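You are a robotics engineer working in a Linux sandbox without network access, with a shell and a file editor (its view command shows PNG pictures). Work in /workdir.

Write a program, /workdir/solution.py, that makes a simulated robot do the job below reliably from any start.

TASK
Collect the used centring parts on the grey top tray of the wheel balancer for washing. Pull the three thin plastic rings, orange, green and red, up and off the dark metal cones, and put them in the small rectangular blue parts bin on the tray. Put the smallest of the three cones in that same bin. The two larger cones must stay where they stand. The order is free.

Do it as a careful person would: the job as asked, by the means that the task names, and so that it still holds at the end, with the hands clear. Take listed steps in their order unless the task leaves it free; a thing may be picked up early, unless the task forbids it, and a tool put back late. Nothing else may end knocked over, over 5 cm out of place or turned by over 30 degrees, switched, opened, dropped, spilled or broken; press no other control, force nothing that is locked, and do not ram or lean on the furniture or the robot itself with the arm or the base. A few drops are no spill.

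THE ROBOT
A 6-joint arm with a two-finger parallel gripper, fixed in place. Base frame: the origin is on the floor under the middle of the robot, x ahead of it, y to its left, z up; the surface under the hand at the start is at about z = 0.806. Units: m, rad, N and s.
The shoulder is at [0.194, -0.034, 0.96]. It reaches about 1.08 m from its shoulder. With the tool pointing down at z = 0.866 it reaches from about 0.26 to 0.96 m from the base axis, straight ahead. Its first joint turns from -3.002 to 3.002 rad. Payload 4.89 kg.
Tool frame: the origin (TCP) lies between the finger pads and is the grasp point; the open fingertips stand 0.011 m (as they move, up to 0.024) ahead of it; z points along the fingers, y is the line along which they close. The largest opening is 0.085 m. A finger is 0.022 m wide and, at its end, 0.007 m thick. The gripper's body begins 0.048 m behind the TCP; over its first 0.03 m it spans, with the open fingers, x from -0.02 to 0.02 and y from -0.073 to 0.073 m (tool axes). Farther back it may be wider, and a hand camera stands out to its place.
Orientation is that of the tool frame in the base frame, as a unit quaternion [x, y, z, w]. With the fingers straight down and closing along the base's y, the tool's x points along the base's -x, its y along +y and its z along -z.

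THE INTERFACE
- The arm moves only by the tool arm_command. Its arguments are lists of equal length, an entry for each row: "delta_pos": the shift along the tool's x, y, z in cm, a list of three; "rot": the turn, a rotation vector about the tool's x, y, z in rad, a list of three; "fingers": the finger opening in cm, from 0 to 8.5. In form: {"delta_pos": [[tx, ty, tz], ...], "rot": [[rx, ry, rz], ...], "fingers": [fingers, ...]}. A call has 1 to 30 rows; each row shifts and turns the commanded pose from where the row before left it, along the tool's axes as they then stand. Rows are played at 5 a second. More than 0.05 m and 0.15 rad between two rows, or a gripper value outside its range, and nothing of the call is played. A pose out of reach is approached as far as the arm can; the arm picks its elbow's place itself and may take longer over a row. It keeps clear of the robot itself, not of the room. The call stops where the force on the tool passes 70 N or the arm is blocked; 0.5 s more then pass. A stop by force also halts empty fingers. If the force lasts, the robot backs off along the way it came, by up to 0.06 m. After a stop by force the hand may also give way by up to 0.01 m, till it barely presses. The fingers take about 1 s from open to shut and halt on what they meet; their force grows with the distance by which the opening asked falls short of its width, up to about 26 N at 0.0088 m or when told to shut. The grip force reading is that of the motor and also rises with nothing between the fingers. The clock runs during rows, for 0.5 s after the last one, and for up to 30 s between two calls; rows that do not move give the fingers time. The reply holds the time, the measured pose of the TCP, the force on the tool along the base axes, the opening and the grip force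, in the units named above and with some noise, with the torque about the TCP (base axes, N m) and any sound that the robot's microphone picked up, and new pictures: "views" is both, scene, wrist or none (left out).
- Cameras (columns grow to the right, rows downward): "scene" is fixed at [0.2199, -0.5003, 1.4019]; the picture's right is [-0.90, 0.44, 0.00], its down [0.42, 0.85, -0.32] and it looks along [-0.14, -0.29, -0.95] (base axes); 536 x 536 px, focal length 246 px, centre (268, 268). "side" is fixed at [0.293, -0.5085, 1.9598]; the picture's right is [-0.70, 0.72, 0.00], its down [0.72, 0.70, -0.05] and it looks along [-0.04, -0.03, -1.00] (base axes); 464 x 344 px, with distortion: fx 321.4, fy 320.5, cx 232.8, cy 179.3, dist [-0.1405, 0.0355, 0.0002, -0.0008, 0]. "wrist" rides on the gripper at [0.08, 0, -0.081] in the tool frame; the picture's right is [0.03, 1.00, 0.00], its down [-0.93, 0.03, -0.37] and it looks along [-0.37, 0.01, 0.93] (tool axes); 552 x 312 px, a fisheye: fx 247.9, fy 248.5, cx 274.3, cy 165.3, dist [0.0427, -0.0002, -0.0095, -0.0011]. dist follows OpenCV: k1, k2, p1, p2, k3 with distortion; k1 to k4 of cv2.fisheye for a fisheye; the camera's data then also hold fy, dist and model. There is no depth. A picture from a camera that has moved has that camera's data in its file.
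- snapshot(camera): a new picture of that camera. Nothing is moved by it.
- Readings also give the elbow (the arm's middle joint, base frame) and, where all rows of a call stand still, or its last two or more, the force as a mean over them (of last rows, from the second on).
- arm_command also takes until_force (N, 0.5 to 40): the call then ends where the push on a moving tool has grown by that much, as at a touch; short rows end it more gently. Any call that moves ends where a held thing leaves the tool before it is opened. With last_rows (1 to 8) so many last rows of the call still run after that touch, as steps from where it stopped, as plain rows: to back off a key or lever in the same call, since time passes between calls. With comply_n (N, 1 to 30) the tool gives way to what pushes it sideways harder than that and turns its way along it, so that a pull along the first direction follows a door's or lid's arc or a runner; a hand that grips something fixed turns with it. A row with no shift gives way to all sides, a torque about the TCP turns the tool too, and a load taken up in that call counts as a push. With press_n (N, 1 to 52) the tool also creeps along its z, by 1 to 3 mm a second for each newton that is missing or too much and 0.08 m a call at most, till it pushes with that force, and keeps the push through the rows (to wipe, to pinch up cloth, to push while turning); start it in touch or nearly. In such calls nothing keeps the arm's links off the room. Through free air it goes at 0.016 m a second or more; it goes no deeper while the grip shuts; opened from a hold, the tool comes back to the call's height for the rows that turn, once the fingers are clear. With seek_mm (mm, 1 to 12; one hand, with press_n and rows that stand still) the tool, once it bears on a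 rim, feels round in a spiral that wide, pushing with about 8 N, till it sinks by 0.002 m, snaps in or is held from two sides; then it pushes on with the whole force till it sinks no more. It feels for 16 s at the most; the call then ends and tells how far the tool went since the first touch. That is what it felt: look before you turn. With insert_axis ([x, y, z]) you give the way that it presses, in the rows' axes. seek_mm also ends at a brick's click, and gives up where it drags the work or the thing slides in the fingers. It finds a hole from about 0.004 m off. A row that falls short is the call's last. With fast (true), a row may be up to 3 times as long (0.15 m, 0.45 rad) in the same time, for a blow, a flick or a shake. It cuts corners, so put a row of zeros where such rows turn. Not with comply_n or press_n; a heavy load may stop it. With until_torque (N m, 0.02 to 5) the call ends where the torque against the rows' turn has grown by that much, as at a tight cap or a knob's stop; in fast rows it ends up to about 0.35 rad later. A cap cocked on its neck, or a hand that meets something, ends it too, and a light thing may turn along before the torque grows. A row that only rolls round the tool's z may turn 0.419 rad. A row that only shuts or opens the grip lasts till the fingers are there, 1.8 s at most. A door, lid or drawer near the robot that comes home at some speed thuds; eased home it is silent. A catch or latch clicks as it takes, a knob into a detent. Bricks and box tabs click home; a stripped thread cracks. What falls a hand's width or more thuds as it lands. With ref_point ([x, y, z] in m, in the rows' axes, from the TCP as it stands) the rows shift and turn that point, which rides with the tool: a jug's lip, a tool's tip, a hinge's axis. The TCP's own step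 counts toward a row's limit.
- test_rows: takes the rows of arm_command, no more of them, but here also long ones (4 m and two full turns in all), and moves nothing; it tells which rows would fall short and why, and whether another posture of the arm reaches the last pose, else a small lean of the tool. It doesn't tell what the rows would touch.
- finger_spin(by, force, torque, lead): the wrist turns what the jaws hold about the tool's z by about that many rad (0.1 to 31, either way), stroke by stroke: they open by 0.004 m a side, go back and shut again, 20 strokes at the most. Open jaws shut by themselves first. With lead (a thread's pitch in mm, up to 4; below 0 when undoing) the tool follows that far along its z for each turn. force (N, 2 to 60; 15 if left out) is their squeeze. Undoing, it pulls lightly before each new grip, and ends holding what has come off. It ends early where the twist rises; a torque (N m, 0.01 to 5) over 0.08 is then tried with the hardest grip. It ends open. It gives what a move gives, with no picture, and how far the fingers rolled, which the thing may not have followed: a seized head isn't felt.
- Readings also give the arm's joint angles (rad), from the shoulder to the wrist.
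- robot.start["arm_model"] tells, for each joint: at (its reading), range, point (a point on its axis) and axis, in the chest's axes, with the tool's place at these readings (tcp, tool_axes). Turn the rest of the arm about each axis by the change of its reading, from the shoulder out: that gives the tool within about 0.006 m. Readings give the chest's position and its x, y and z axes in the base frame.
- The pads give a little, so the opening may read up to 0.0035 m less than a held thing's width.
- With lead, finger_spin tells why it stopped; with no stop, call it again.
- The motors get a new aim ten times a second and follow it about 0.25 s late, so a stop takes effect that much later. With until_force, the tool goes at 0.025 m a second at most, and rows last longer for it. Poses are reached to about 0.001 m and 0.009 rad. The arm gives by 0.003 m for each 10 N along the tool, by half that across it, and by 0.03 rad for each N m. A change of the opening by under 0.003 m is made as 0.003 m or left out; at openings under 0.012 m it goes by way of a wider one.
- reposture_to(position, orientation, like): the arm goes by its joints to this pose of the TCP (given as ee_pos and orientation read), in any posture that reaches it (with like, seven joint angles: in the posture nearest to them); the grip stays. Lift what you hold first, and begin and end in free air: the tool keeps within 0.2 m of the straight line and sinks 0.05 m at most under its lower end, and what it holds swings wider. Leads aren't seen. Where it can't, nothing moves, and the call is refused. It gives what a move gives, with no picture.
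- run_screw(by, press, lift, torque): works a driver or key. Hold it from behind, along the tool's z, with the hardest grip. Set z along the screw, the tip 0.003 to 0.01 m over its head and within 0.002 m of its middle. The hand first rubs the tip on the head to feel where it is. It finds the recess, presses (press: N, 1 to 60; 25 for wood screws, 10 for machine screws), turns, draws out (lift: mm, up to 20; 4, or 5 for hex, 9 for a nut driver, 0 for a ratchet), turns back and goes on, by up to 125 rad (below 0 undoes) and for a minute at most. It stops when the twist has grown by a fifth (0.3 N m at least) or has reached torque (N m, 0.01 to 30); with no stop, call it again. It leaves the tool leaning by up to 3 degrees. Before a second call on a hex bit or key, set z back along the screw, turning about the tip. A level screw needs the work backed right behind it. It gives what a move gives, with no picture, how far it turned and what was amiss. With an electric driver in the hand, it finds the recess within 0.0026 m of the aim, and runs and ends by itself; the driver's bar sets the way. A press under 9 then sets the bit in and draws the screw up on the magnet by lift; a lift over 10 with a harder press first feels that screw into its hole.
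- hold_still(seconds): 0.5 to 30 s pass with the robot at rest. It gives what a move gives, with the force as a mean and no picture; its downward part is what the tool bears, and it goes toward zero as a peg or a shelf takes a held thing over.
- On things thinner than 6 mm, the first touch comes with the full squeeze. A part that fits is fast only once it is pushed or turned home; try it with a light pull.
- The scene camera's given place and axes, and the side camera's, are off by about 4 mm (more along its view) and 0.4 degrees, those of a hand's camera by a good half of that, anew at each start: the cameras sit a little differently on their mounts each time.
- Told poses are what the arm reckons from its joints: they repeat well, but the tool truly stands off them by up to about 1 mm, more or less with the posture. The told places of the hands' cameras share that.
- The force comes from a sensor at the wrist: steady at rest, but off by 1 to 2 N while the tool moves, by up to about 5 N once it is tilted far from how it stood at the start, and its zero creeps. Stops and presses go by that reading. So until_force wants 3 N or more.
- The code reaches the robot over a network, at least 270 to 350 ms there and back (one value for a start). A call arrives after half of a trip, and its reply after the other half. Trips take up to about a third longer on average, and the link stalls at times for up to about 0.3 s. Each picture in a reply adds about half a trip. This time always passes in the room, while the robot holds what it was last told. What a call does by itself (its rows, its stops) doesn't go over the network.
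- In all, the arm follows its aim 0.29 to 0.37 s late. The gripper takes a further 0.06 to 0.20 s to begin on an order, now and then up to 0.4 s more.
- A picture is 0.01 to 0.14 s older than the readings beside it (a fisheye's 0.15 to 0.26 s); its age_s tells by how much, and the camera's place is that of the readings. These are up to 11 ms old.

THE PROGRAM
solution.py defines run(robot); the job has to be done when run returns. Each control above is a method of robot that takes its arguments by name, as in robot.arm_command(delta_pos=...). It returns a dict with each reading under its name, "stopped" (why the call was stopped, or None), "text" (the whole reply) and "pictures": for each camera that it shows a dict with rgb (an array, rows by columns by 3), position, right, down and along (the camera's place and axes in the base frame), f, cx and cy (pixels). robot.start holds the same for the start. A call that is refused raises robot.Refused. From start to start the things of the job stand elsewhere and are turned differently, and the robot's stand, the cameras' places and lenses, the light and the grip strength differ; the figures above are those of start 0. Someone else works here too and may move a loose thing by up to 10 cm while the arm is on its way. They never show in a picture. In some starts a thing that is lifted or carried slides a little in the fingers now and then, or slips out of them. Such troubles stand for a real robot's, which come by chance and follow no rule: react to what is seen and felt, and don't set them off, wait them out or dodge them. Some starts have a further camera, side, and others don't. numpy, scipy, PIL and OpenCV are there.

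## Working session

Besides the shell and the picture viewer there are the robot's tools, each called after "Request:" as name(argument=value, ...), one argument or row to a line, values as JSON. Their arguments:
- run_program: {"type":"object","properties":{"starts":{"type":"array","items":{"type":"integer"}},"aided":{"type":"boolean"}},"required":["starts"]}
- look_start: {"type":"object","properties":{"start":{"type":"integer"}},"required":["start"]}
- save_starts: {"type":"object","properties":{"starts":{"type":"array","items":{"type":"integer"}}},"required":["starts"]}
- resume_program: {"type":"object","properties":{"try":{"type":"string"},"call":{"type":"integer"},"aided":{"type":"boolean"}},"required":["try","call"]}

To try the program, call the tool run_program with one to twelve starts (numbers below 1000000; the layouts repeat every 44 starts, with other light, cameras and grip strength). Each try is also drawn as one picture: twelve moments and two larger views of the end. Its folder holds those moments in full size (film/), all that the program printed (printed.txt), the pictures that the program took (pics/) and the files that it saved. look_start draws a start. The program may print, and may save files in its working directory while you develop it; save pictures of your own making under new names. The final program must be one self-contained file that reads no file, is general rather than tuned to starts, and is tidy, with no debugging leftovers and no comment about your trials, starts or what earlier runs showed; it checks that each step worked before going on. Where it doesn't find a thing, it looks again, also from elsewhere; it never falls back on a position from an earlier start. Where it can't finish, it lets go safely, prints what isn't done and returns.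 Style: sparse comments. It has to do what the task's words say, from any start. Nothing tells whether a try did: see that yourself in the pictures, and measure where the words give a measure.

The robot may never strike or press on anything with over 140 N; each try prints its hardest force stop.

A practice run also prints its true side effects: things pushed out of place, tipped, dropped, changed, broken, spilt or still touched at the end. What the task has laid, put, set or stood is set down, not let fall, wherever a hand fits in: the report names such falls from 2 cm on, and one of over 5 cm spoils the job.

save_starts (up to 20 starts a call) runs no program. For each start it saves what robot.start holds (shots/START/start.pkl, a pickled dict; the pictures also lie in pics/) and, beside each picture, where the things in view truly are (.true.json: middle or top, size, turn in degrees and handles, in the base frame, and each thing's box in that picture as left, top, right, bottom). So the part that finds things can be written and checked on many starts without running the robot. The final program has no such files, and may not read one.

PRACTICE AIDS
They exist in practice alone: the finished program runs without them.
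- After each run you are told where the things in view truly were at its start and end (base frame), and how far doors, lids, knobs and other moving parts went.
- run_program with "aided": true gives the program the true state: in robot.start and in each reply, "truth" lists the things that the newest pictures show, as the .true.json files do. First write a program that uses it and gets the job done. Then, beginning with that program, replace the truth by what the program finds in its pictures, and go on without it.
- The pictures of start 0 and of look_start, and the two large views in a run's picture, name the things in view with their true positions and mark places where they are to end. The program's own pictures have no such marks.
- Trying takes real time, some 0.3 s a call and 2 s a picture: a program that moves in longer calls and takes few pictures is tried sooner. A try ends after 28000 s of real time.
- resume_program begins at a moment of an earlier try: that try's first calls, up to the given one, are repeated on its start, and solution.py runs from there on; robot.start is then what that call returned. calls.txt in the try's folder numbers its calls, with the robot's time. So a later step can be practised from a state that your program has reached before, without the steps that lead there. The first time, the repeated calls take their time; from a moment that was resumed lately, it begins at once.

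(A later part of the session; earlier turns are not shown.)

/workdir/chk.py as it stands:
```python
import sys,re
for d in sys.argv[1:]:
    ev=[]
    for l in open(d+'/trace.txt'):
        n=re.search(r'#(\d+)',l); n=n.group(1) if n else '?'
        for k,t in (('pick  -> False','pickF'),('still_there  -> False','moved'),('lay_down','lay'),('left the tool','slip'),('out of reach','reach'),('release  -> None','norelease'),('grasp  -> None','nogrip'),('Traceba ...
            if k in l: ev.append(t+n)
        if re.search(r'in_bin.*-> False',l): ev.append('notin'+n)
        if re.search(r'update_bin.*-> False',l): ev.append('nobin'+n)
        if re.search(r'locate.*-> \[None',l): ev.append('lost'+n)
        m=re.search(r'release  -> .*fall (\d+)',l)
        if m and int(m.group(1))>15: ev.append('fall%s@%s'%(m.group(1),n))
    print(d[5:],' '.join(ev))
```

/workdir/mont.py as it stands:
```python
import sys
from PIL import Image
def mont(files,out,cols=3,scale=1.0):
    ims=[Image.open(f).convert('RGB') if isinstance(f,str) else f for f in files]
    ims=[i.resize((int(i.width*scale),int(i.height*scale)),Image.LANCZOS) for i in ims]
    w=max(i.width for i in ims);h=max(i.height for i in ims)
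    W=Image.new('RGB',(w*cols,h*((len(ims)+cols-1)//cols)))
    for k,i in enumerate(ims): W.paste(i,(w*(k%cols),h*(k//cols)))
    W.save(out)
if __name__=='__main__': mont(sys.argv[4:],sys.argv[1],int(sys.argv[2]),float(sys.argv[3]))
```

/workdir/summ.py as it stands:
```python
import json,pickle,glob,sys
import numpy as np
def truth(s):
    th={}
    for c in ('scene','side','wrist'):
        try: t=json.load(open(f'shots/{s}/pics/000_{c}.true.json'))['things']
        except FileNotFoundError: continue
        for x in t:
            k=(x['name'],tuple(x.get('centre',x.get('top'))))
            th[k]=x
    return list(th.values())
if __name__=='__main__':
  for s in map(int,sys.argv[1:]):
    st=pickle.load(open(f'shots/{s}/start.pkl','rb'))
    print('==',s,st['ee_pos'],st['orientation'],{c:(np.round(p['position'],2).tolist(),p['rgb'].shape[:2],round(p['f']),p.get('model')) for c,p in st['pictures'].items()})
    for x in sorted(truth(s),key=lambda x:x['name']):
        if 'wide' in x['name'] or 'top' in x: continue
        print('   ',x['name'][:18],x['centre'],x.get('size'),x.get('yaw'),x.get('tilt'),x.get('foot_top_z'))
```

```bash
cd /workdir && python3 chk.py runs/029_*; head -75 runs/029_start175/trace.txt | cut -c1-230
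```

```text
029_start14 
029_start175 nogrip23 slip32 notin35 slip44 notin47 notin78 nobin152 nogrip152 nogrip165
029_start20 moved15 pickF15 slip22 pickF25 fall26@33 fall16@33 lay37 fall17@75 fall16@88 fall16@89 slip93
029_start42 fall19@35 fall19@35 fall19@36 fall18@49 fall19@50 fall16@63 fall16@64
029_start43 
029_start69 
#1 survey [] -> None ({'scene': np.float32(-2.947012), 'wrist': 0.0}, Tray(centre=array([ 0.405, -0.851,  0.81 ]), yaw=np.float64(6.2130274101471965))) (1.2s)
   #5 STOP stopped in row 17: the force on the tool changed by as much as was asked; the commanded pose now lies on the r [0.396, -0.5435, 0.8282] [0.3, -0.7, 0.6]
  #5 feel  -> False off [-0.1 -1.1 19. ] (0.0s)
 #7 touch_floor  -> 0.8040  (0.0s)
#7 calibrate [] -> None (array([1.134, 1.046, 3.511]), Tray(centre=array([ 0.421, -0.838,  0.804]), yaw=np.float64(6.246000967680552))) (0.6s)
#10 match_colours [] -> None {'scene': -2.9, 'wrist': 19.1} (0.2s)
#13 update_bin [[V11 V13]] -> True Bin([ 0.137 -0.904  0.804] y142 s0.973) ERR [-0.5  2.9] 0.3 (0.1s)
 #14 see_ring [orange ring [V14] [ 0.095 -0.633  0.84 ] 0.2000] -> [None 0.0000]  (0.0s)
 #17 see_ring [orange ring [V17] [ 0.091 -0.645  0.834] 0.2000] -> [None 0.0000]  (0.0s)
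 #18 see_ring [orange ring [V18] [ 0.123 -0.577  0.834] 0.2000] -> [None 0.0000]  (0.0s)
 #20 see_ring [orange ring [V20] [ 0.05  -1.19   0.834] 0.2000] -> [Part([0.1225, -1.0822, 0.9038] t43 r35.4) 1.0969]  (0.2s)
 #21 see_ring [orange ring [V20 V21] [ 0.122 -1.082  0.854] 0.0500] -> [None 0.0000]  (0.0s)
 #21 see_ring [orange ring [V21] [ 0.122 -1.082  0.854] 0.2000] -> [Part([0.215, -1.1486, 0.8696] t61 r33.3) 0.9531]  (0.2s)
 #22 see_ring [orange ring [V21 V22] [ 0.215 -1.149  0.854] 0.0500] -> [None 0.0000]  (0.0s)
 #22 see_ring [orange ring [V20 V22] [ 0.215 -1.149  0.854] 0.0500] -> [None 0.0000]  (0.0s)
 #22 see_ring [orange ring [V22] [ 0.215 -1.149  0.854] 0.2000] -> [Part([0.2173, -1.1956, 0.8389] t17 r31.0) 1.2296]  (0.2s)
 #23 see_ring [orange ring [V22 V23] [ 0.217 -1.196  0.839] 0.0500] -> [Part([0.1894, -1.2245, 0.8242] t12 r39.6) 0.8406]  (0.3s)
 #23 see_ring [orange ring [V21 V23] [ 0.217 -1.196  0.839] 0.0500] -> [Part([0.1859, -1.1931, 0.8427] t19 r47.1) 0.7312]  (0.3s)
 #23 see_ring [orange ring [V20 V23] [ 0.217 -1.196  0.839] 0.0500] -> [Part([0.1357, -1.1331, 0.8774] t22 r42.3) 1.0687]  (0.3s)
#23 locate [orange ring] -> [Part([0.1357, -1.1331, 0.8774] t22 r42.3) [V20 V23]] ERR [  13.7 -559.1   23.4] tilt 0 size [0.052, 0.054, 0.009] (2.1s)
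 #23 see_ring [red ring [V20 V23] [ 0.136 -1.133  0.877] 0.1600] -> [None 0.0000]  (0.0s)
 #23 see_ring [green ring [V20 V23] [ 0.136 -1.133  0.877] 0.1600] -> [None 0.0000]  (0.0s)
 #23 update_bin [[V20 V23]] -> True Bin([ 0.139 -0.903  0.804] y141 s0.973) ERR [0.8 3.6] -1.1 (0.0s)
#23 neighbours  -> [Bin([ 0.137 -0.904  0.804] y142 s0.973)] tray [ 423.2 -839.8] 6247.1 (0.6s)
#23 grasp  -> None  (0.1s)
 #24 see_ring [green ring [V24] [ 0.345 -0.8    0.84 ] 0.2000] -> [Part([0.3685, -0.7262, 0.8402] t4 r37.1) 1.2500]  (0.1s)
 #25 see_ring [green ring [V24 V25] [ 0.368 -0.726  0.84 ] 0.0500] -> [Part([0.3629, -0.7344, 0.8526] t5 r34.7) 1.2500]  (0.2s)
#25 locate [green ring] -> [Part([0.3629, -0.7344, 0.8526] t5 r34.7) [V24 V25]] ERR [-1.1  2.6 -1.4] tilt 0 size [0.062, 0.065, 0.009] (0.5s)
 #25 see_ring [orange ring [V24 V25] [ 0.363 -0.734  0.853] 0.1600] -> [None 0.0000]  (0.0s)
 #25 see_ring [red ring [V24 V25] [ 0.363 -0.734  0.853] 0.1600] -> [None 0.0000]  (0.0s)
#25 neighbours  -> [Part([0.3698, -0.738, 0.8256] t0 r48.1) Bin([ 0.137 -0.904  0.804] y142 s0.973)] tray [ 421.9 -839.1] 6245.3 (0.5s)
#25 grasp  -> Grasp(Pose([ 0.377 -0.759  0.873] l0) o28 held Part([0.0, 0.028, 0.021] t0 r34.7) c0.12)  (0.1s)
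 #26 still_there  -> True  (0.0s)
 #28 feel  -> True off [ 0.2 -0.4  0.3] (0.0s)
 #29 grip [0.0000] -> True w 0.0035 F [ 0.24 -0.32 -0.01] (0.0s)
#31 pick  -> True w 0.0035 F [-0.01 -0.49 -0.63] (0.1s)
#31 release  -> Release(Pose([ 0.142 -0.891  0.833] l0) fall 0)  (0.2s)
   #32 STOP stopped in row 16: the held thing left the tool; the commanded pose is now the measured one [0.1676, -0.8743, 0.9268] [0.5, -0.4, -0.1]
 #34 update_bin [[V34]] -> True Bin([ 0.137 -0.903  0.804] y142 s0.973) ERR [-1.5  4. ] -0.5 (0.1s)
 #35 update_bin [[V35]] -> True Bin([ 0.137 -0.905  0.804] y142 s0.973) ERR [-1.4  1.9] 0.1 (0.0s)
#35 in_bin [green ring] -> False None (0.2s)
 #36 see_ring [green ring [V36] [ 0.191 -0.859  0.824] 0.2000] -> [Part([0.2201, -0.8365, 0.8129] t70 r33.3) 1.2500]  (0.1s)
 #37 see_ring [green ring [V36 V37] [ 0.22  -0.836  0.813] 0.0500] -> [Part([0.2274, -0.8363, 0.8083] t1 r34.1) 1.2500]  (0.2s)
#37 locate [green ring] -> [Part([0.2274, -0.8363, 0.8083] t1 r34.1) [V36 V37]] ERR [ 3.4  1.7 -2.7] tilt 0 size [0.062, 0.065, 0.009] (0.5s)
 #37 see_ring [orange ring [V36 V37] [ 0.227 -0.836  0.808] 0.1600] -> [None 0.0000]  (0.0s)
 #37 see_ring [red ring [V36 V37] [ 0.227 -0.836  0.808] 0.1600] -> [None 0.0000]  (0.0s)
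 #37 update_bin [[V36 V37]] -> True Bin([ 0.137 -0.905  0.804] y142 s0.973) ERR [-1.2  1.9] -0.4 (0.1s)
#37 neighbours  -> [Part([0.3701, -0.7366, 0.826] t0 r49.0) Bin([ 0.137 -0.905  0.804] y142 s0.973)] tray [ 423.  -840.2] 6248.0 (0.5s)
#37 grasp  -> Grasp(Pose([ 0.235 -0.81   0.83 ] l0) o28 held Part([-0.0, -0.0273, 0.021] t0 r34.1) c0.14)  (0.1s)
 #38 still_there  -> True  (0.0s)
 #40 feel  -> True off [-0.9  0.3 -0.4] (0.0s)
 #41 grip [0.0000] -> True w 0.0035 F [-0.19 -0.31  0.11] (0.0s)
#43 pick  -> True w 0.0035 F [-0.33 -0.45 -0.56] (0.1s)
#43 release  -> Release(Pose([ 0.143 -0.892  0.833] l0) fall 0)  (0.3s)
   #44 STOP stopped in row 27: the held thing left the tool; the commanded pose is now the measured one [0.1689, -0.8669, 0.9278] [-0.2, -0.4, -0.2]
 #46 update_bin [[V46]] -> True Bin([ 0.138 -0.906  0.804] y142 s0.973) ERR [-0.4  0.9] -0.3 (0.0s)
 #47 update_bin [[V47]] -> True Bin([ 0.139 -0.907  0.804] y142 s0.973) ERR [1.2 0.3] -0.0 (0.0s)
#47 in_bin [green ring] -> False None (0.2s)
 #48 see_ring [green ring [V48] [ 0.17  -0.84   0.824] 0.2000] -> [Part([0.1959, -0.7555, 0.8262] t5 r33.5) 1.2500]  (0.2s)
 #49 see_ring [green ring [V48 V49] [ 0.196 -0.756  0.826] 0.0500] -> [Part([0.1959, -0.7438, 0.81] t2 r34.2) 1.2500]  (0.2s)
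#49 locate [green ring] -> [Part([0.1959, -0.7438, 0.81] t2 r34.2) [V48 V49]] ERR [-1.1  2.2 -1. ] tilt 180 size [0.062, 0.065, 0.009] (0.5s)
 #49 see_ring [orange ring [V48 V49] [ 0.196 -0.744  0.81 ] 0.1600] -> [None 0.0000]  (0.0s)
 #49 see_ring [red ring [V48 V49] [ 0.196 -0.744  0.81 ] 0.1600] -> [Part([0.2006, -0.8379, 0.8438] t58 r39.8) 0.0000]  (0.1s)
 #49 update_bin [[V48 V49]] -> True Bin([ 0.139 -0.907  0.804] y142 s0.973) ERR [ 0.6 -0.2] -0.0 (0.1s)
#49 neighbours  -> [Part([0.371, -0.7377, 0.8258] t0 r48.5) Bin([ 0.139 -0.907  0.804] y142 s0.973)] tray [ 425.5 -840.8] 6249.6 (0.6s)
#49 grasp  -> Grasp(Pose([ 0.22 -0.73  0.83] l0) o28 held Part([0.0, 0.0275, 0.021] t0 r34.2) c0.12)  (0.2s)
 #50 still_there  -> True  (0.0s)
 #52 feel  -> True off [ 0.3 -0.4 -0.3] (0.0s)
 #53 grip [0.0000] -> True w 0.0115 F [ 0.15 -0.28  0.25] (0.0s)
#55 pick  -> True w 0.0115 F [-0.79 -0.98 -1.04] (0.1s)
#55 release  -> Release(Pose([ 0.145 -0.894  0.833] l0) fall 0)  (0.3s)
#57 view_with_load  -> V57 Part([-0.0008, 0.0272, 0.0203] t3 r34.2) w 0.0112 ERR [ 0.6 -0.7 -2.2] tilt 179 size [0.062, 0.065, 0.009] (0.1s)
#57 update_bin [[V57]] -> True Bin([ 0.137 -0.904  0.804] y141 s0.973) ERR [-1.5  3.2] -0.7 (0.0s)
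#57 release  -> Release(Pose([ 0.145 -0.894  0.834] l6) fall 2)  (0.2s)
   #59 STOP stopped in row 19: the force on the tool changed by as much as was asked; the commanded pose now lies on the r [0.1451, -0.8952, 0.8361] [-0.6, -0.8, 0.2]
```

```bash
cd /workdir && sed -n 75,150p runs/029_start175/trace.txt | grep -v "see_ring.*None" | cut -c1-200
```

```text
   #59 STOP stopped in row 19: the force on the tool changed by as much as was asked; the commanded pose now lies on the r [0.1451, -0.8952, 0.8361] [-0.6, -0.8, 0.2]
 #59 feel  -> False off [-0.  -0.8  5. ] (0.0s)
 #60 grip [0.0222] -> True w 0.0221 F [-0.5  -0.58  0.16] (0.0s)
#61 set_down  -> None  (0.0s)
 #62 update_bin [[V62]] -> True Bin([ 0.135 -0.904  0.804] y142 s0.973) ERR [-2.6  2.5] -0.3 (0.1s)
#62 in_bin [green ring] -> True Part([-0.0103, -0.0396, 0.0076] t0 r34.2)ERR [ 1.1  1.2 -1.4] tilt 180 size [0.062, 0.065, 0.009] (0.2s)
 #63 see_ring [red ring [V63] [ 0.643 -0.662  0.84 ] 0.2000] -> [Part([0.6428, -0.6007, 0.842] t35 r39.7) 1.2500]  (0.1s)
 #64 see_ring [red ring [V63 V64] [ 0.643 -0.601  0.842] 0.0500] -> [Part([0.6437, -0.6021, 0.8516] t1 r37.6) 1.2500]  (0.2s)
#64 locate [red ring] -> [Part([0.6437, -0.6021, 0.8516] t1 r37.6) [V63 V64]] ERR [-4.3 -1.1 -2.4] tilt 0 size [0.067, 0.07, 0.009] (0.5s)
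#64 neighbours  -> [Part([0.6526, -0.6076, 0.8261] t0 r59.0) Bin([ 0.135 -0.904  0.804] y142 s0.973)] tray [ 424.2 -838.3] 6247.8 (0.5s)
#64 grasp  -> Grasp(Pose([ 0.67  -0.618  0.874] l0) o28 held Part([0.0, 0.0309, 0.021] t0 r37.6) c0.12)  (0.1s)
 #65 still_there  -> True  (0.0s)
 #67 feel  -> True off [ 0.1  0.1 -0. ] (0.0s)
 #68 grip [0.0000] -> True w 0.0115 F [-0.37 -0.49 -0.03] (0.0s)
#70 pick  -> True w 0.0115 F [ 0.12 -0.46 -0.33] (0.1s)
#70 release  -> Release(Pose([ 0.127 -0.901  0.835] l6) fall 4)  (0.2s)
#72 view_with_load  -> V72 Part([-0.0021, 0.0302, 0.0196] t4 r37.6) w 0.0115 ERR [ 1.3 -1.6 -0.4] tilt 6 size [0.067, 0.07, 0.009] (0.1s)
#72 update_bin [[V72]] -> True Bin([ 0.139 -0.906  0.804] y142 s0.973) ERR [1.1 1.5] 0.1 (0.0s)
#72 release  -> Release(Pose([ 0.128 -0.9    0.831] l6) fall 2)  (0.2s)
   #74 STOP stopped in row 15: the force on the tool changed by as much as was asked; the commanded pose now lies on the r [0.1277, -0.8999, 0.8411] [-0.6, -0.5, 0.8]
 #74 feel  -> False off [-0.3  0.5 13.6] (0.0s)
 #75 grip [0.0225] -> True w 0.0224 F [-0.21 -0.17  0.7 ] (0.0s)
#76 set_down  -> None  (0.0s)
 #77 update_bin [[V77]] -> True Bin([ 0.138 -0.907  0.804] y142 s0.973) ERR [ 0.1 -0.2] -0.1 (0.1s)
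 #78 update_bin [[V78]] -> True Bin([ 0.137 -0.903  0.804] y141 s0.973) ERR [-1.2  4. ] -0.9 (0.0s)
#78 in_bin [red ring] -> False None (0.3s)
 #79 see_ring [red ring [V79] [ 0.112 -0.927  0.824] 0.2000] -> [Part([0.1112, -0.9165, 0.8358] t10 r37.5) 0.8148]  (0.2s)
 #80 see_ring [red ring [V79 V80] [ 0.111 -0.917  0.836] 0.0500] -> [Part([0.113, -0.9274, 0.8121] t1 r38.0) 0.8148]  (0.3s)
 #80 see_ring [red ring [V80] [ 0.111 -0.917  0.836] 0.2000] -> [Part([0.1218, -0.9255, 0.8352] t13 r37.4) 0.7407]  (0.2s)
 #82 see_ring [red ring [V79 V82] [ 0.122 -0.925  0.835] 0.0500] -> [Part([0.1144, -0.928, 0.8064] t7 r37.3) 0.5556]  (0.3s)
 #84 see_ring [red ring [V84] [ 0.133 -0.56   0.834] 0.2000] -> [Part([0.1366, -0.5549, 0.8117] t3 r36.1) 1.2437]  (0.1s)
 #85 see_ring [red ring [V84 V85] [ 0.137 -0.555  0.812] 0.0500] -> [Part([0.1235, -0.575, 0.8535] t4 r29.6) 1.2500]  (0.3s)
#85 locate [red ring] -> [Part([0.1235, -0.575, 0.8535] t4 r29.6) [V84 V85]] ERR [ 12.5 351.   40.5] tilt 0 size [0.067, 0.07, 0.009] (1.6s)
#85 neighbours  -> [Part([0.13, -0.5684, 0.8257] t0 r38.6) Bin([ 0.137 -0.903  0.804] y141 s0.973)] tray [ 423.4 -836.7] 6247.8 (0.5s)
#85 grasp  -> Grasp(Pose([ 0.124 -0.552  0.874] l0) o28 held Part([-0.0, -0.0229, 0.0225] t0 r29.6) c0.25)  (0.1s)
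 #86 still_there  -> True  (0.0s)
 #88 feel  -> True off [-0.2  0.1  0.6] (0.0s)
 #89 grip [0.0000] -> True w 0.0109 F [-0.13 -0.78 -0.1 ] (0.0s)
#91 pick  -> True w 0.0109 F [-0.19 -0.61 -0.43] (0.1s)
#91 release  -> Release(Pose([ 0.113 -0.906  0.834] l6) fall 3)  (0.2s)
#92 view_with_load  -> V92 Part([0.0011, -0.0213, 0.0226] t5 r29.6) w 0.0035 ERR [-12.5   1.7  94.6] tilt 0 size [0.067, 0.07, 0.009] (0.1s)
#92 update_bin [[V92]] -> True Bin([ 0.137 -0.905  0.804] y141 s0.973) ERR [-1.5  1.7] -1.1 (0.0s)
#92 release  -> Release(Pose([ 0.112 -0.911  0.835] l6) fall 3)  (0.3s)
   #94 STOP stopped in row 15: the force on the tool changed by as much as was asked; the commanded pose now lies on the r [0.1107, -0.9105, 0.8438] [-0.4, -0.6, 0.0]
 #94 feel  -> False off [-0.9  0.  11.6] (0.0s)
 #95 grip [0.0160] -> True w 0.0160 F [-0.45 -0.47 -0.36] (0.0s)
#96 set_down  -> None  (0.0s)
 #97 update_bin [[V97]] -> True Bin([ 0.136 -0.905  0.804] y142 s0.973) ERR [-1.9  2.4] -0.2 (0.0s)
#97 in_bin [red ring] -> True Part([0.0143, 0.0444, 0.0067] t0 r29.6)ERR [-12.6  -4.7  -2.3] tilt 0 size [0.067, 0.07, 0.009] (0.1s)
#99 locate [small cone] -> [Part([0.1298, -0.5684, 0.8258] t0 r38.8) [V98 V99]] ERR [-1.2  0.6 -2.2] tilt 0 size [0.078, 0.074, 0.044] (0.6s)
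#99 neighbours  -> [Bin([ 0.136 -0.905  0.804] y142 s0.973)] tray [ 422.5 -834.3] 6244.9 (0.4s)
#99 grasp  -> Grasp(Pose([ 0.143 -0.546  0.844] l0) o40 held Part([0.0, -0.0258, 0.0185] t180 r38.8) c0.00)  (0.1s)
 #100 still_there  -> True  (0.0s)
 #102 feel  -> True off [ 0.3 -0.3  0.3] (0.0s)
 #103 grip [0.0000] -> True w 0.0184 F [ 0.05 -2.69  1.86] (0.0s)
#105 pick  -> True w 0.0176 F [-0.6  -0.44 -6.3 ] (0.1s)
#105 release  -> Release(Pose([ 0.147 -0.9    0.863] l6) fall 4)  (0.3s)
#107 view_with_load  -> V107 Part([0.0, -0.0258, 0.0314] t180 r38.8) w 0.0141 ERR [ 1.5  3.5 -8.8] tilt 4 size [0.078, 0.074, 0.044] (0.0s)
#107 update_bin [[V107]] -> True Bin([ 0.139 -0.905  0.804] y142 s0.973) ERR [1.2 1.9] 0.1 (0.0s)
#107 release  -> Release(Pose([ 0.18  -0.863  0.869] l0) fall 0)  (0.3s)
   #109 STOP stopped in row 20: the force on the tool changed by as much as was asked; the commanded pose now lies on the r [0.1795, -0.8636, 0.8675] [-0.3, -0.9, -4.8]
 #109 feel  -> False off [-0.6 -0.2 13.3] (0.0s)
 #110 grip [0.0251] -> True w 0.0253 F [-0.41 -0.94 -0.73] (0.0s)
 #111 shed_cone [-6.0300] -> True  (0.0s)
#112 set_down  -> None  (0.0s)
 #113 update_bin [[V113]] -> True Bin([ 0.137 -0.902  0.804] y141 s0.973) ERR [-1.9  3.6] -0.7 (0.1s)
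#113 in_bin [small cone] -> True Part([-0.0019, -0.0316, 0.0341] t0 r38.9)ERR [-3.7 -0.9 -1.9] tilt 0 size [0.078, 0.074, 0.044] (0.1s)
 #115 see_ring [orange ring [V115] [ 0.136 -1.133  0.877] 0.2000] -> [Part([0.1738, -1.1246, 0.884] t21 r45.4) 1.2094]  (0.2s)
 #116 see_ring [orange ring [V116] [ 0.174 -1.125  0.854] 0.2000] -> [Part([0.2192, -1.1446, 0.8693] t45 r44.9) 1.1656]  (0.2s)
```

```bash
cd /workdir && cat load.py show.py t_survey.py | head -80; python3 show.py runs/029_start175 3 0.8 2 3 8 9 10 20; cp runs/029_start175/pics/000_scene.png pics/s175.png 2>/dev/null; ls runs/029_start175/pics | head
```

```text
import glob,os,sys,pickle,json,time
os.chdir('/workdir')
from summ import truth
from mont import mont
from PIL import Image
for f in sorted(glob.glob('/workdir/src/*.py')): exec(compile(open(f).read(),f,'exec'))
np.set_printoptions(precision=4,suppress=True,linewidth=200)
def st(s): return pickle.load(open(f'/workdir/shots/{s}/start.pkl','rb'))
def gam(im,g=0.6): return (255*(np.clip(im,0,255)/255.)**g).astype(np.uint8)
def named(T):
    T=[x for x in T if 'top' not in x]; o={}
    for n,x in zip(('orange ring','green ring','red ring'),sorted([x for x in T if x['name']=='hub ring'],key=lambda x:x['size'][0])): o[n]=x
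    for x in T:
        for k,n in (('eighty','small cone'),('hundred mill','middle cone'),('twenty','large cone'),('bin','bin')):
            if k in x['name']: o[n]=x
    return o
import re
def runlog(d):
    L=pickle.load(open(d+'/log.pkl','rb')); by={r['n']:r for r in L}
    t=[l for l in open(d+'/trace.txt') if ' calibrate ' in l][0]
    a=re.findall(r'array\(\[([^\]]*)\]',t); mount=np.array(eval(a[0]))/1e3
    tray=Tray(np.array(eval(a[1])),float(re.search(r'yaw=np.float64\(([^)]*)',t).group(1)))
    m=re.search(r"match_colours.*'wrist': ([-\d.]+)",open(d+'/trace.txt').read()); cast=float(m.group(1)) if m else 0
    def V(n):
        v=View(by[n],'wrist',mount[:3]); v.read_colours(tray,cast); v.n=n; return v
    return by,V,tray,mount
from load import *
L=pickle.load(open(sys.argv[1]+'/log.pkl','rb'))
by={r['n']:r for r in L}
ims=[]
for n in sys.argv[4:]:
    p=by[int(n)]['pictures']; p=p.get('wrist') or list(p.values())[0]
    im=gam(p['rgb'],0.8).copy(); cv2.putText(im,n,(5,20),0,0.7,(255,255,0),2); ims.append(Image.fromarray(im))
mont(ims,'pics/m.png',int(sys.argv[2]),float(sys.argv[3]))
from load import *
from multiprocessing import Pool
cv2.setNumThreads(1)
def one(s):
    S=st(s); T=named(truth(s)); out=''; ref=None
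    for cams in (('scene','side'),('scene',)):
        V=[View(S,c) for c in cams if c in S['pictures']]
        tray=find_tray(V); o=''
        if tray is None: out+=f' [{len(cams)}] NO TRAY'; continue
        if ref is None:
            ref=tray
            loc=[tray.local(np.array(T[n]['centre'])) for n in ('bin','large cone')]
            if not(-0.32<loc[0][0]<-0.19 and 0.16<loc[1][0]<0.32): o+=' odd tray %s'%np.round(loc,2)[:,:2].tolist()
        elif flat_distance(ref.centre,tray.centre)>0.02 or abs(wrap(ref.yaw-tray.yaw))>0.03: o+=' tray off %.0f %.2f'%(1e3*flat_distance(ref.centre,tray.centre),wrap(ref.yaw-tray.yaw))
        for v in V: v.read_colours(tray)
        job=Job.__new__(Job); job.plan=Planner.__new__(Planner); job.plan.tray=tray; job.hues=dict(HUES); job.handled=set()
        split=warm_split(V,tray)
        if split is not None: job.hues.update({"red ring": (-25, split), "orange ring": (split, 50)})
        if split is None or not 6<split<17: o+=' split %s'%split
        for n in ORDER+('bin',):
            sp=job.spots(n,V)
            if n not in T: o+=' (%s unseen)'%n
            elif not sp: o+=' no '+n.split()[0]
            elif flat_distance(sp[0],T[n]['centre'])>0.06: o+=' %s off %.0f'%(n.split()[0],1e3*flat_distance(sp[0],T[n]['centre']))
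        if o: out+=f' [{len(cams)}]'+o
    return f'{s}{out}' if out else None
ss=[int(a) for a in sys.argv[1:]] or sorted(int(d) for d in os.listdir('shots'))
with Pool(4) as p:
    for o in p.imap(one,ss):
        if o: print(o)
print(len(ss),'checked')
000_scene.json
000_scene.png
000_side.json
000_side.png
000_wrist.json
000_wrist.png
002_wrist.json
002_wrist.png
003_wrist.json
003_wrist.png
```

View /workdir/pics/m.png

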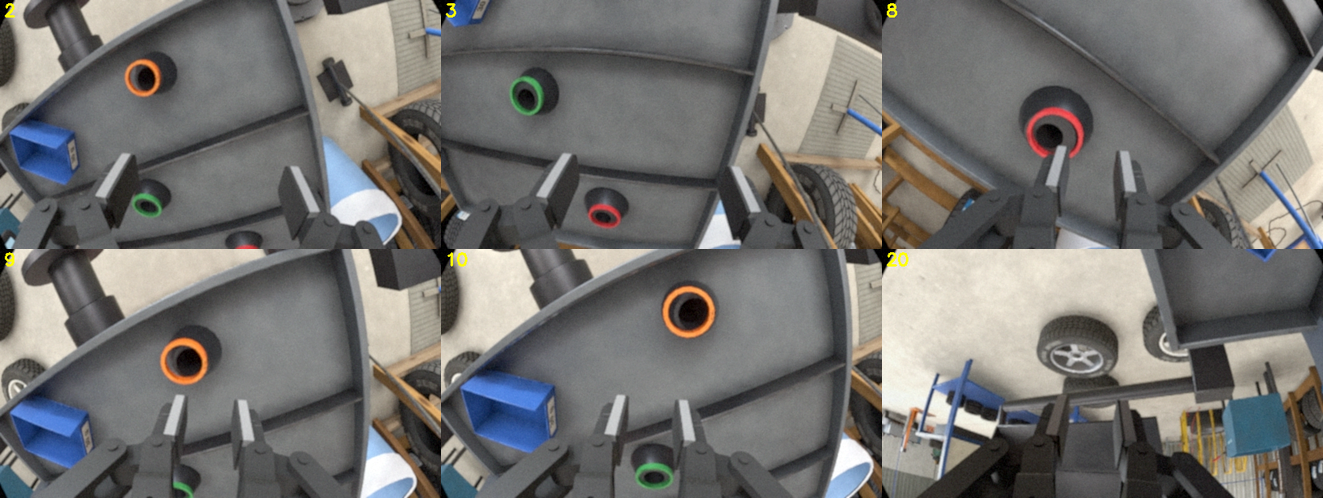

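View /workdir/pics/s175.png

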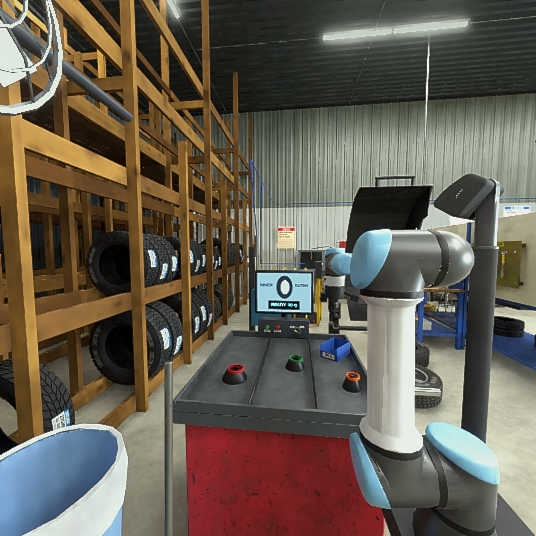

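```bash
cd /workdir && python3 - <<'E'
import pickle
L=pickle.load(open('runs/029_start175/log.pkl','rb'))
for r in L:
    if r['n'] in (57,62,72,77,78,92,97,107,113):
        print(r['n'],r.get('ee_pos'),[(x['size'][0],x['centre'],x.get('tilt')) for x in r.get('truth') or [] if x['name']=='hub ring'])
    if r.get('sound'): print(r['n'],r['sound'])
    if r['n'] in (59,60,61,74,75,76,94,95,96): print(r['n'],r['ee_pos'],r['width'])
E
```

```text
57 [0.1451, -0.8883, 0.9281] [(0.062, [0.17, -0.878, 0.91], 179), (0.067, [0.648, -0.601, 0.854], 0), (0.052, [0.122, -0.574, 0.854], 0)]
59 [0.1451, -0.8952, 0.8361] 0.0112
60 [0.1451, -0.8952, 0.8361] 0.0221
61 [0.145, -0.8949, 0.8764] 0.0221
62 [0.2066, -0.841, 0.9669] [(0.062, [0.167, -0.881, 0.813], 180), (0.067, [0.648, -0.601, 0.854], 0), (0.052, [0.122, -0.574, 0.854], 0)]
72 [0.1271, -0.9005, 0.9298] [(0.062, [0.167, -0.881, 0.813], 180), (0.067, [0.106, -0.923, 0.912], 6), (0.052, [0.122, -0.574, 0.854], 0)]
74 [0.1277, -0.8999, 0.8411] 0.0115
75 [0.1278, -0.8998, 0.8413] 0.0224
76 [0.1289, -0.8997, 0.8811] 0.0224
77 [0.1961, -0.8072, 0.9678] [(0.062, [0.167, -0.88, 0.813], 180), (0.067, [0.111, -0.926, 0.813], 0), (0.052, [0.122, -0.574, 0.854], 0)]
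78 [0.0402, -0.8511, 0.9676] [(0.062, [0.167, -0.88, 0.813], 180), (0.067, [0.111, -0.926, 0.813], 0), (0.052, [0.122, -0.574, 0.854], 0)]
92 [0.1133, -0.9062, 0.9281] [(0.062, [0.167, -0.88, 0.813], 180), (0.067, [0.111, -0.926, 0.813], 0), (0.052, [0.098, -0.921, 0.911], 7)]
94 [0.1107, -0.9105, 0.8438] 0.0035
95 [0.1106, -0.9105, 0.8438] 0.016
96 [0.1114, -0.9102, 0.8839] 0.016
97 [0.1659, -0.8156, 0.967] [(0.062, [0.167, -0.88, 0.813], 180), (0.067, [0.11, -0.926, 0.813], 0), (0.052, [0.097, -0.926, 0.823], 0)]
107 [0.1468, -0.9008, 0.9491] [(0.062, [0.167, -0.88, 0.813], 180), (0.067, [0.11, -0.926, 0.813], 0), (0.052, [0.097, -0.926, 0.823], 0)]
113 [0.2087, -0.8426, 0.9675] [(0.062, [0.171, -0.878, 0.813], 180), (0.067, [0.112, -0.926, 0.813], 0), (0.052, [0.098, -0.925, 0.823], 0)]
```

```bash
cd /workdir && sed -n 93,98p runs/029_start175/calls.txt | cut -c1-200; cat > solution.py <<'E'
def run(robot):
    for k in range(6):
        r = robot.arm_command(delta_pos=[[0, 0, -1.0]], rot=[[0, 0, 0]], fingers=[1.6], views="wrist")
        print(r['ee_pos'], r['width'], [(x['size'][0], x['centre'], x.get('tilt')) for x in r.get('truth') or [] if x['name'] == 'hub ring'])
E
```

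```text
93 318.7 s arm_command
94 324.2 s arm_command
95 326.4 s arm_command
96 328.6 s arm_command
97 331.4 s arm_command
98 335.0 s arm_command
```

Request:
resume_program(
  try="029_start175",
  call=95,
  aided=true,
)

```text
start 175: the program ran to its end; ended at 335 s after 6 calls; force stops 0; side effects: hub ring was let fall 5 cm into its place; picture: runs/030_start175/film.png
truly, at the start (base frame, m): hub ring middle [0.364, -0.737, 0.854], turned -84.0 degrees; blue weight bin top [0.138, -0.907, 0.809], turned 142.0 degrees; hub ring middle [0.648, -0.601, 0.854], turned 35.0 degrees; hub ring middle [0.122, -0.574, 0.854], turned 152.0 degrees; blue weight bin middle [0.138, -0.907, 0.842], turned 142.0 degrees; eighty millimetre centring cone middle [0.131, -0.569, 0.828], turned 74.0 degrees; one hundred millimetre centring cone middle [0.371, -0.738, 0.828], turned -170.0 degrees; one hundred twenty millimetre centring cone middle [0.653, -0.608, 0.828], turned -63.0 degrees; wide wheel balancer distance arm middle [0.036, -0.396, 0.809], slid to -0.0 (shut 0.0, open 0.18)
truly, at the end (base frame, m): hub ring middle [0.167, -0.88, 0.813], turned 129.0 degrees; blue weight bin top [0.138, -0.907, 0.809], turned 142.0 degrees; hub ring middle [0.11, -0.926, 0.813], turned 128.0 degrees; hub ring middle [0.097, -0.926, 0.823], turned 88.0 degrees; blue weight bin middle [0.138, -0.907, 0.842], turned 142.0 degrees; eighty millimetre centring cone middle [0.131, -0.569, 0.828], turned 74.0 degrees; one hundred millimetre centring cone middle [0.371, -0.738, 0.828], turned -170.0 degrees; one hundred twenty millimetre centring cone middle [0.653, -0.608, 0.828], turned -63.0 degrees; wide wheel balancer clamp switch middle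 [0.347, -1.122, 0.866], turned to -0.0 degrees (shut 0.0, open 90.0); wide wheel balancer shaft middle [-0.128, -0.75, 0.706], turned to -0.0 degrees (shut 0.0, open 360.0); wide wheel balancer stop button middle [0.477, -1.133, 0.886], slid to -0.0 (shut 0.0, open 0.004)
truly, parts that move: wide wheel balancer distance arm slides from 0 (shut) to 180 (open) mm: -0 at the start, -0 to -0 on the way, -0 at the end; wide wheel balancer shaft turns from 0 (shut) to 360 (open) degrees: -0 at the start, -0 to -0 on the way, -0 at the end; wide wheel balancer clamp switch turns from 0 (shut) to 90 (open) degrees: -0 at the start, -0 to -0 on the way, -0 at the end; wide wheel balancer stop button slides from 0 (shut) to 4 (open) mm: -0 at the start, -0 to -0 on the way, -0 at the end; wide wheel balancer start button slides from 0 (shut) to 4 (open) mm: -0 at the start, -0 to -0 on the way, -0 at the end
[0.1106, -0.9096, 0.8539] 0.016 [(0.062, [0.167, -0.88, 0.813], 180), (0.067, [0.11, -0.926, 0.813], 0), (0.052, [0.097, -0.926, 0.823], 0)]
[0.1106, -0.9084, 0.8631] 0.016 [(0.062, [0.167, -0.88, 0.813], 180), (0.067, [0.11, -0.926, 0.813], 0), (0.052, [0.097, -0.926, 0.823], 0)]
[0.1106, -0.9072, 0.8729] 0.016 [(0.062, [0.167, -0.88, 0.813], 180), (0.067, [0.11, -0.926, 0.813], 0), (0.052, [0.097, -0.926, 0.823], 0)]
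[0.1095, -0.9065, 0.8835] 0.016 [(0.062, [0.167, -0.88, 0.813], 180), (0.067, [0.11, -0.926, 0.813], 0), (0.052, [0.097, -0.926, 0.823], 0)]
[0.1098, -0.9053, 0.8933] 0.016 [(0.062, [0.167, -0.88, 0.813], 180), (0.067, [0.11, -0.926, 0.813], 0), (0.052, [0.097, -0.926, 0.823], 0)]
[0.1094, -0.9044, 0.9033] 0.016 [(0.062, [0.167, -0.88, 0.813], 180), (0.067, [0.11, -0.926, 0.813], 0), (0.052, [0.097, -0.926, 0.823], 0)]
```

```bash
cd /workdir && cat > solution.py <<'E'
def run(robot):
    for k in range(6):
        r = robot.arm_command(delta_pos=[[0, 0, -1.0 if k else 0]], rot=[[0, 0, 0]], fingers=[2.23], views="wrist")
        print(r['ee_pos'], r['width'], [(x['size'][0], x['centre'], x.get('tilt')) for x in r.get('truth') or [] if x['name'] == 'hub ring'])
E
```

```text
(no output)
```

Request:
resume_program(
  try="029_start175",
  call=75,
  aided=true,
)

```text
start 175: the program ran to its end; ended at 263 s after 6 calls; force stops 0; side effects: hub ring was let fall 5 cm into its place; picture: runs/031_start175/film.png
truly, at the start (base frame, m): hub ring middle [0.364, -0.737, 0.854], turned -84.0 degrees; blue weight bin top [0.138, -0.907, 0.809], turned 142.0 degrees; hub ring middle [0.648, -0.601, 0.854], turned 35.0 degrees; hub ring middle [0.122, -0.574, 0.854], turned 152.0 degrees; blue weight bin middle [0.138, -0.907, 0.842], turned 142.0 degrees; eighty millimetre centring cone middle [0.131, -0.569, 0.828], turned 74.0 degrees; one hundred millimetre centring cone middle [0.371, -0.738, 0.828], turned -170.0 degrees; one hundred twenty millimetre centring cone middle [0.653, -0.608, 0.828], turned -63.0 degrees; wide wheel balancer distance arm middle [0.036, -0.396, 0.809], slid to -0.0 (shut 0.0, open 0.18)
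truly, at the end (base frame, m): hub ring middle [0.167, -0.88, 0.813], turned 129.0 degrees; blue weight bin top [0.138, -0.907, 0.809], turned 142.0 degrees; hub ring middle [0.111, -0.926, 0.813], turned 128.0 degrees; hub ring middle [0.122, -0.574, 0.854], turned 152.0 degrees; blue weight bin middle [0.138, -0.907, 0.842], turned 142.0 degrees; eighty millimetre centring cone middle [0.131, -0.569, 0.828], turned 74.0 degrees; one hundred millimetre centring cone middle [0.371, -0.738, 0.828], turned -170.0 degrees; one hundred twenty millimetre centring cone middle [0.653, -0.608, 0.828], turned -63.0 degrees; wide wheel balancer clamp switch middle [0.347, -1.122, 0.866], turned to -0.0 degrees (shut 0.0, open 90.0); wide wheel balancer shaft middle [-0.128, -0.75, 0.706], turned to -0.0 degrees (shut 0.0, open 360.0); wide wheel balancer stop button middle [0.477, -1.133, 0.886], slid to -0.0 (shut 0.0, open 0.004)
truly, parts that move: wide wheel balancer distance arm slides from 0 (shut) to 180 (open) mm: -0 at the start, -0 to -0 on the way, -0 at the end; wide wheel balancer shaft turns from 0 (shut) to 360 (open) degrees: -0 at the start, -0 to -0 on the way, -0 at the end; wide wheel balancer clamp switch turns from 0 (shut) to 90 (open) degrees: -0 at the start, -0 to -0 on the way, -0 at the end; wide wheel balancer stop button slides from 0 (shut) to 4 (open) mm: -0 at the start, -0 to -0 on the way, -0 at the end; wide wheel balancer start button slides from 0 (shut) to 4 (open) mm: -0 at the start, -0 to -0 on the way, -0 at the end
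[0.1278, -0.8997, 0.8417] 0.0224 [(0.062, [0.167, -0.88, 0.813], 180), (0.067, [0.111, -0.926, 0.813], 0), (0.052, [0.122, -0.574, 0.854], 0)]
[0.129, -0.8993, 0.8507] 0.0224 [(0.062, [0.167, -0.88, 0.813], 180), (0.067, [0.111, -0.926, 0.813], 0), (0.052, [0.122, -0.574, 0.854], 0)]
[0.1301, -0.8994, 0.8611] 0.0224 [(0.062, [0.167, -0.88, 0.813], 180), (0.067, [0.111, -0.926, 0.813], 0), (0.052, [0.122, -0.574, 0.854], 0)]
[0.131, -0.8993, 0.8707] 0.0224 [(0.062, [0.167, -0.88, 0.813], 180), (0.067, [0.111, -0.926, 0.813], 0), (0.052, [0.122, -0.574, 0.854], 0)]
[0.1322, -0.8981, 0.8812] 0.0224 [(0.062, [0.167, -0.88, 0.813], 180), (0.067, [0.111, -0.926, 0.813], 0), (0.052, [0.122, -0.574, 0.854], 0)]
[0.1329, -0.8982, 0.8906] 0.0224 [(0.062, [0.167, -0.88, 0.813], 180), (0.067, [0.111, -0.926, 0.813], 0), (0.052, [0.122, -0.574, 0.854], 0)]
```

Request:
resume_program(
  try="029_start175",
  call=60,
  aided=true,
)

```text
start 175: the program ran to its end; ended at 211 s after 6 calls; force stops 0; side effects: hub ring was let fall 5 cm into its place; picture: runs/032_start175/film.png
truly, at the start (base frame, m): hub ring middle [0.364, -0.737, 0.854], turned -84.0 degrees; blue weight bin top [0.138, -0.907, 0.809], turned 142.0 degrees; hub ring middle [0.648, -0.601, 0.854], turned 35.0 degrees; hub ring middle [0.122, -0.574, 0.854], turned 152.0 degrees; blue weight bin middle [0.138, -0.907, 0.842], turned 142.0 degrees; eighty millimetre centring cone middle [0.131, -0.569, 0.828], turned 74.0 degrees; one hundred millimetre centring cone middle [0.371, -0.738, 0.828], turned -170.0 degrees; one hundred twenty millimetre centring cone middle [0.653, -0.608, 0.828], turned -63.0 degrees; wide wheel balancer distance arm middle [0.036, -0.396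, 0.809], slid to -0.0 (shut 0.0, open 0.18)
truly, at the end (base frame, m): hub ring middle [0.167, -0.881, 0.813], turned 129.0 degrees; blue weight bin top [0.138, -0.907, 0.809], turned 142.0 degrees; hub ring middle [0.648, -0.601, 0.854], turned 35.0 degrees; hub ring middle [0.122, -0.574, 0.854], turned 152.0 degrees; blue weight bin middle [0.138, -0.907, 0.842], turned 142.0 degrees; eighty millimetre centring cone middle [0.131, -0.569, 0.828], turned 74.0 degrees; one hundred millimetre centring cone middle [0.371, -0.738, 0.828], turned -170.0 degrees; one hundred twenty millimetre centring cone middle [0.653, -0.608, 0.828], turned -63.0 degrees; wide wheel balancer clamp switch middle [0.347, -1.122, 0.866], turned to -0.0 degrees (shut 0.0, open 90.0); wide wheel balancer shaft middle [-0.128, -0.75, 0.706], turned to -0.0 degrees (shut 0.0, open 360.0); wide wheel balancer stop button middle [0.477, -1.133, 0.886], slid to -0.0 (shut 0.0, open 0.004)
truly, parts that move: wide wheel balancer distance arm slides from 0 (shut) to 180 (open) mm: -0 at the start, -0 to -0 on the way, -0 at the end; wide wheel balancer shaft turns from 0 (shut) to 360 (open) degrees: -0 at the start, -0 to -0 on the way, -0 at the end; wide wheel balancer clamp switch turns from 0 (shut) to 90 (open) degrees: -0 at the start, -0 to -0 on the way, -0 at the end; wide wheel balancer stop button slides from 0 (shut) to 4 (open) mm: -0 at the start, -0 to -0 on the way, -0 at the end; wide wheel balancer start button slides from 0 (shut) to 4 (open) mm: -0 at the start, -0 to -0 on the way, -0 at the end
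[0.1451, -0.8952, 0.8363] 0.0221 [(0.062, [0.167, -0.881, 0.813], 180), (0.067, [0.648, -0.601, 0.854], 0), (0.052, [0.122, -0.574, 0.854], 0)]
[0.1453, -0.8937, 0.8453] 0.0221 [(0.062, [0.167, -0.881, 0.813], 180), (0.067, [0.648, -0.601, 0.854], 0), (0.052, [0.122, -0.574, 0.854], 0)]
[0.1438, -0.8929, 0.8562] 0.0221 [(0.062, [0.167, -0.881, 0.813], 180), (0.067, [0.648, -0.601, 0.854], 0), (0.052, [0.122, -0.574, 0.854], 0)]
[0.1441, -0.8918, 0.8659] 0.0221 [(0.062, [0.167, -0.881, 0.813], 180), (0.067, [0.648, -0.601, 0.854], 0), (0.052, [0.122, -0.574, 0.854], 0)]
[0.1437, -0.8909, 0.8759] 0.0221 [(0.062, [0.167, -0.881, 0.813], 180), (0.067, [0.648, -0.601, 0.854], 0), (0.052, [0.122, -0.574, 0.854], 0)]
[0.1431, -0.8901, 0.8861] 0.0221 [(0.062, [0.167, -0.881, 0.813], 180), (0.067, [0.648, -0.601, 0.854], 0), (0.052, [0.122, -0.574, 0.854], 0)]
```

```bash
cd /workdir && python3 - <<'E'
import pickle
L=pickle.load(open('runs/029_start175/log.pkl','rb'))
for r in L:
    if 29<=r['n']<=76 and 'ee_pos' in r:
        print(r['n'],r['clock'],r.get('ee_pos'),r['width'],[(x['centre'],x.get('tilt')) for x in r.get('truth') or [] if x['name']=='hub ring' and x['size'][0]==(0.062 if r['n']<63 else 0.067)] if r.get('pictures') else '', [w for w in ('thud','click','sound') if w in r['text']])
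E
```

```text
29 100.0 [0.377, -0.759, 0.8734] 0.0035  []
30 102.7 [0.377, -0.7591, 0.9031] 0.0035  []
31 104.3 [0.377, -0.7592, 0.9031] 0.0035  []
32 108.5 [0.1676, -0.8743, 0.9268] 0.0 [([0.224, -0.838, 0.811], 0)] ['thud']
33 110.7 [0.1675, -0.8744, 0.9271] 0.0  []
34 112.9 [0.2079, -0.8419, 0.9676] 0.0 [([0.224, -0.838, 0.811], 0)] []
35 118.0 [0.0739, -0.8325, 0.9675] 0.0 [([0.224, -0.838, 0.811], 0)] []
36 121.1 [0.1479, -0.7931, 0.9328] 0.028 [([0.224, -0.838, 0.811], 0)] []
37 126.3 [0.2875, -0.7864, 0.9325] 0.028 [([0.224, -0.838, 0.811], 0)] []
38 130.4 [0.2347, -0.8103, 0.916] 0.028 [([0.224, -0.838, 0.811], 0)] []
39 132.8 [0.2348, -0.8104, 0.8899] 0.028  []
40 137.6 [0.2336, -0.8096, 0.8292] 0.028  []
41 140.2 [0.2336, -0.8096, 0.8293] 0.0035  []
42 142.8 [0.2336, -0.8098, 0.8591] 0.0035  []
43 144.4 [0.2336, -0.8098, 0.859] 0.0035  []
44 151.0 [0.1689, -0.8669, 0.9278] 0.0  []
45 153.0 [0.169, -0.8669, 0.9279] 0.0  []
46 155.3 [0.1371, -0.7912, 0.9677] 0.0 [([0.197, -0.746, 0.811], 180)] []
47 159.0 [0.1246, -0.8926, 0.955] 0.0 [([0.197, -0.746, 0.811], 180)] []
48 162.2 [0.1756, -0.8324, 0.9334] 0.028 [([0.197, -0.746, 0.811], 180)] []
49 165.5 [0.271, -0.6972, 0.932] 0.028 [([0.197, -0.746, 0.811], 180)] []
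50 168.9 [0.2196, -0.7301, 0.916] 0.028 [([0.197, -0.746, 0.811], 180)] []
51 171.3 [0.2194, -0.7305, 0.8896] 0.028  []
52 176.1 [0.2199, -0.7305, 0.8293] 0.028  []
53 178.5 [0.2201, -0.7305, 0.8295] 0.0115  []
54 181.1 [0.22, -0.7303, 0.8594] 0.0115  []
55 182.7 [0.22, -0.7303, 0.8594] 0.0115  []
56 190.0 [0.1441, -0.8877, 0.9274] 0.0112  []
57 191.6 [0.1451, -0.8883, 0.9281] 0.0112 [([0.17, -0.878, 0.91], 179)] []
58 194.1 [0.1453, -0.8942, 0.9295] 0.0112  []
59 200.5 [0.1451, -0.8952, 0.8361] 0.0112  []
60 202.7 [0.1451, -0.8952, 0.8361] 0.0221  []
61 204.9 [0.145, -0.8949, 0.8764] 0.0221  []
62 207.7 [0.2066, -0.841, 0.9669] 0.0221 [([0.167, -0.881, 0.813], 180)] []
63 213.1 [0.6821, -0.6018, 0.9331] 0.028 [([0.648, -0.601, 0.854], 0)] []
64 217.6 [0.7061, -0.6252, 0.9421] 0.028 [([0.648, -0.601, 0.854], 0)] []
65 220.8 [0.6706, -0.6175, 0.9346] 0.028 [([0.648, -0.601, 0.854], 0)] []
66 222.4 [0.6705, -0.6175, 0.9338] 0.028  []
67 227.2 [0.6705, -0.6174, 0.874] 0.028  []
68 229.8 [0.6705, -0.6173, 0.8742] 0.0115  []
69 232.5 [0.6707, -0.6174, 0.9045] 0.0115  []
70 234.0 [0.6707, -0.6174, 0.9044] 0.0115  []
71 241.2 [0.2332, -0.8476, 0.9271] 0.0115  []
72 244.2 [0.1271, -0.9005, 0.9298] 0.0115 [([0.106, -0.923, 0.912], 6)] []
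73 247.2 [0.1278, -0.8994, 0.9259] 0.0115  []
74 252.6 [0.1277, -0.8999, 0.8411] 0.0115  []
75 254.8 [0.1278, -0.8998, 0.8413] 0.0224  []
76 257.1 [0.1289, -0.8997, 0.8811] 0.0224  []
```

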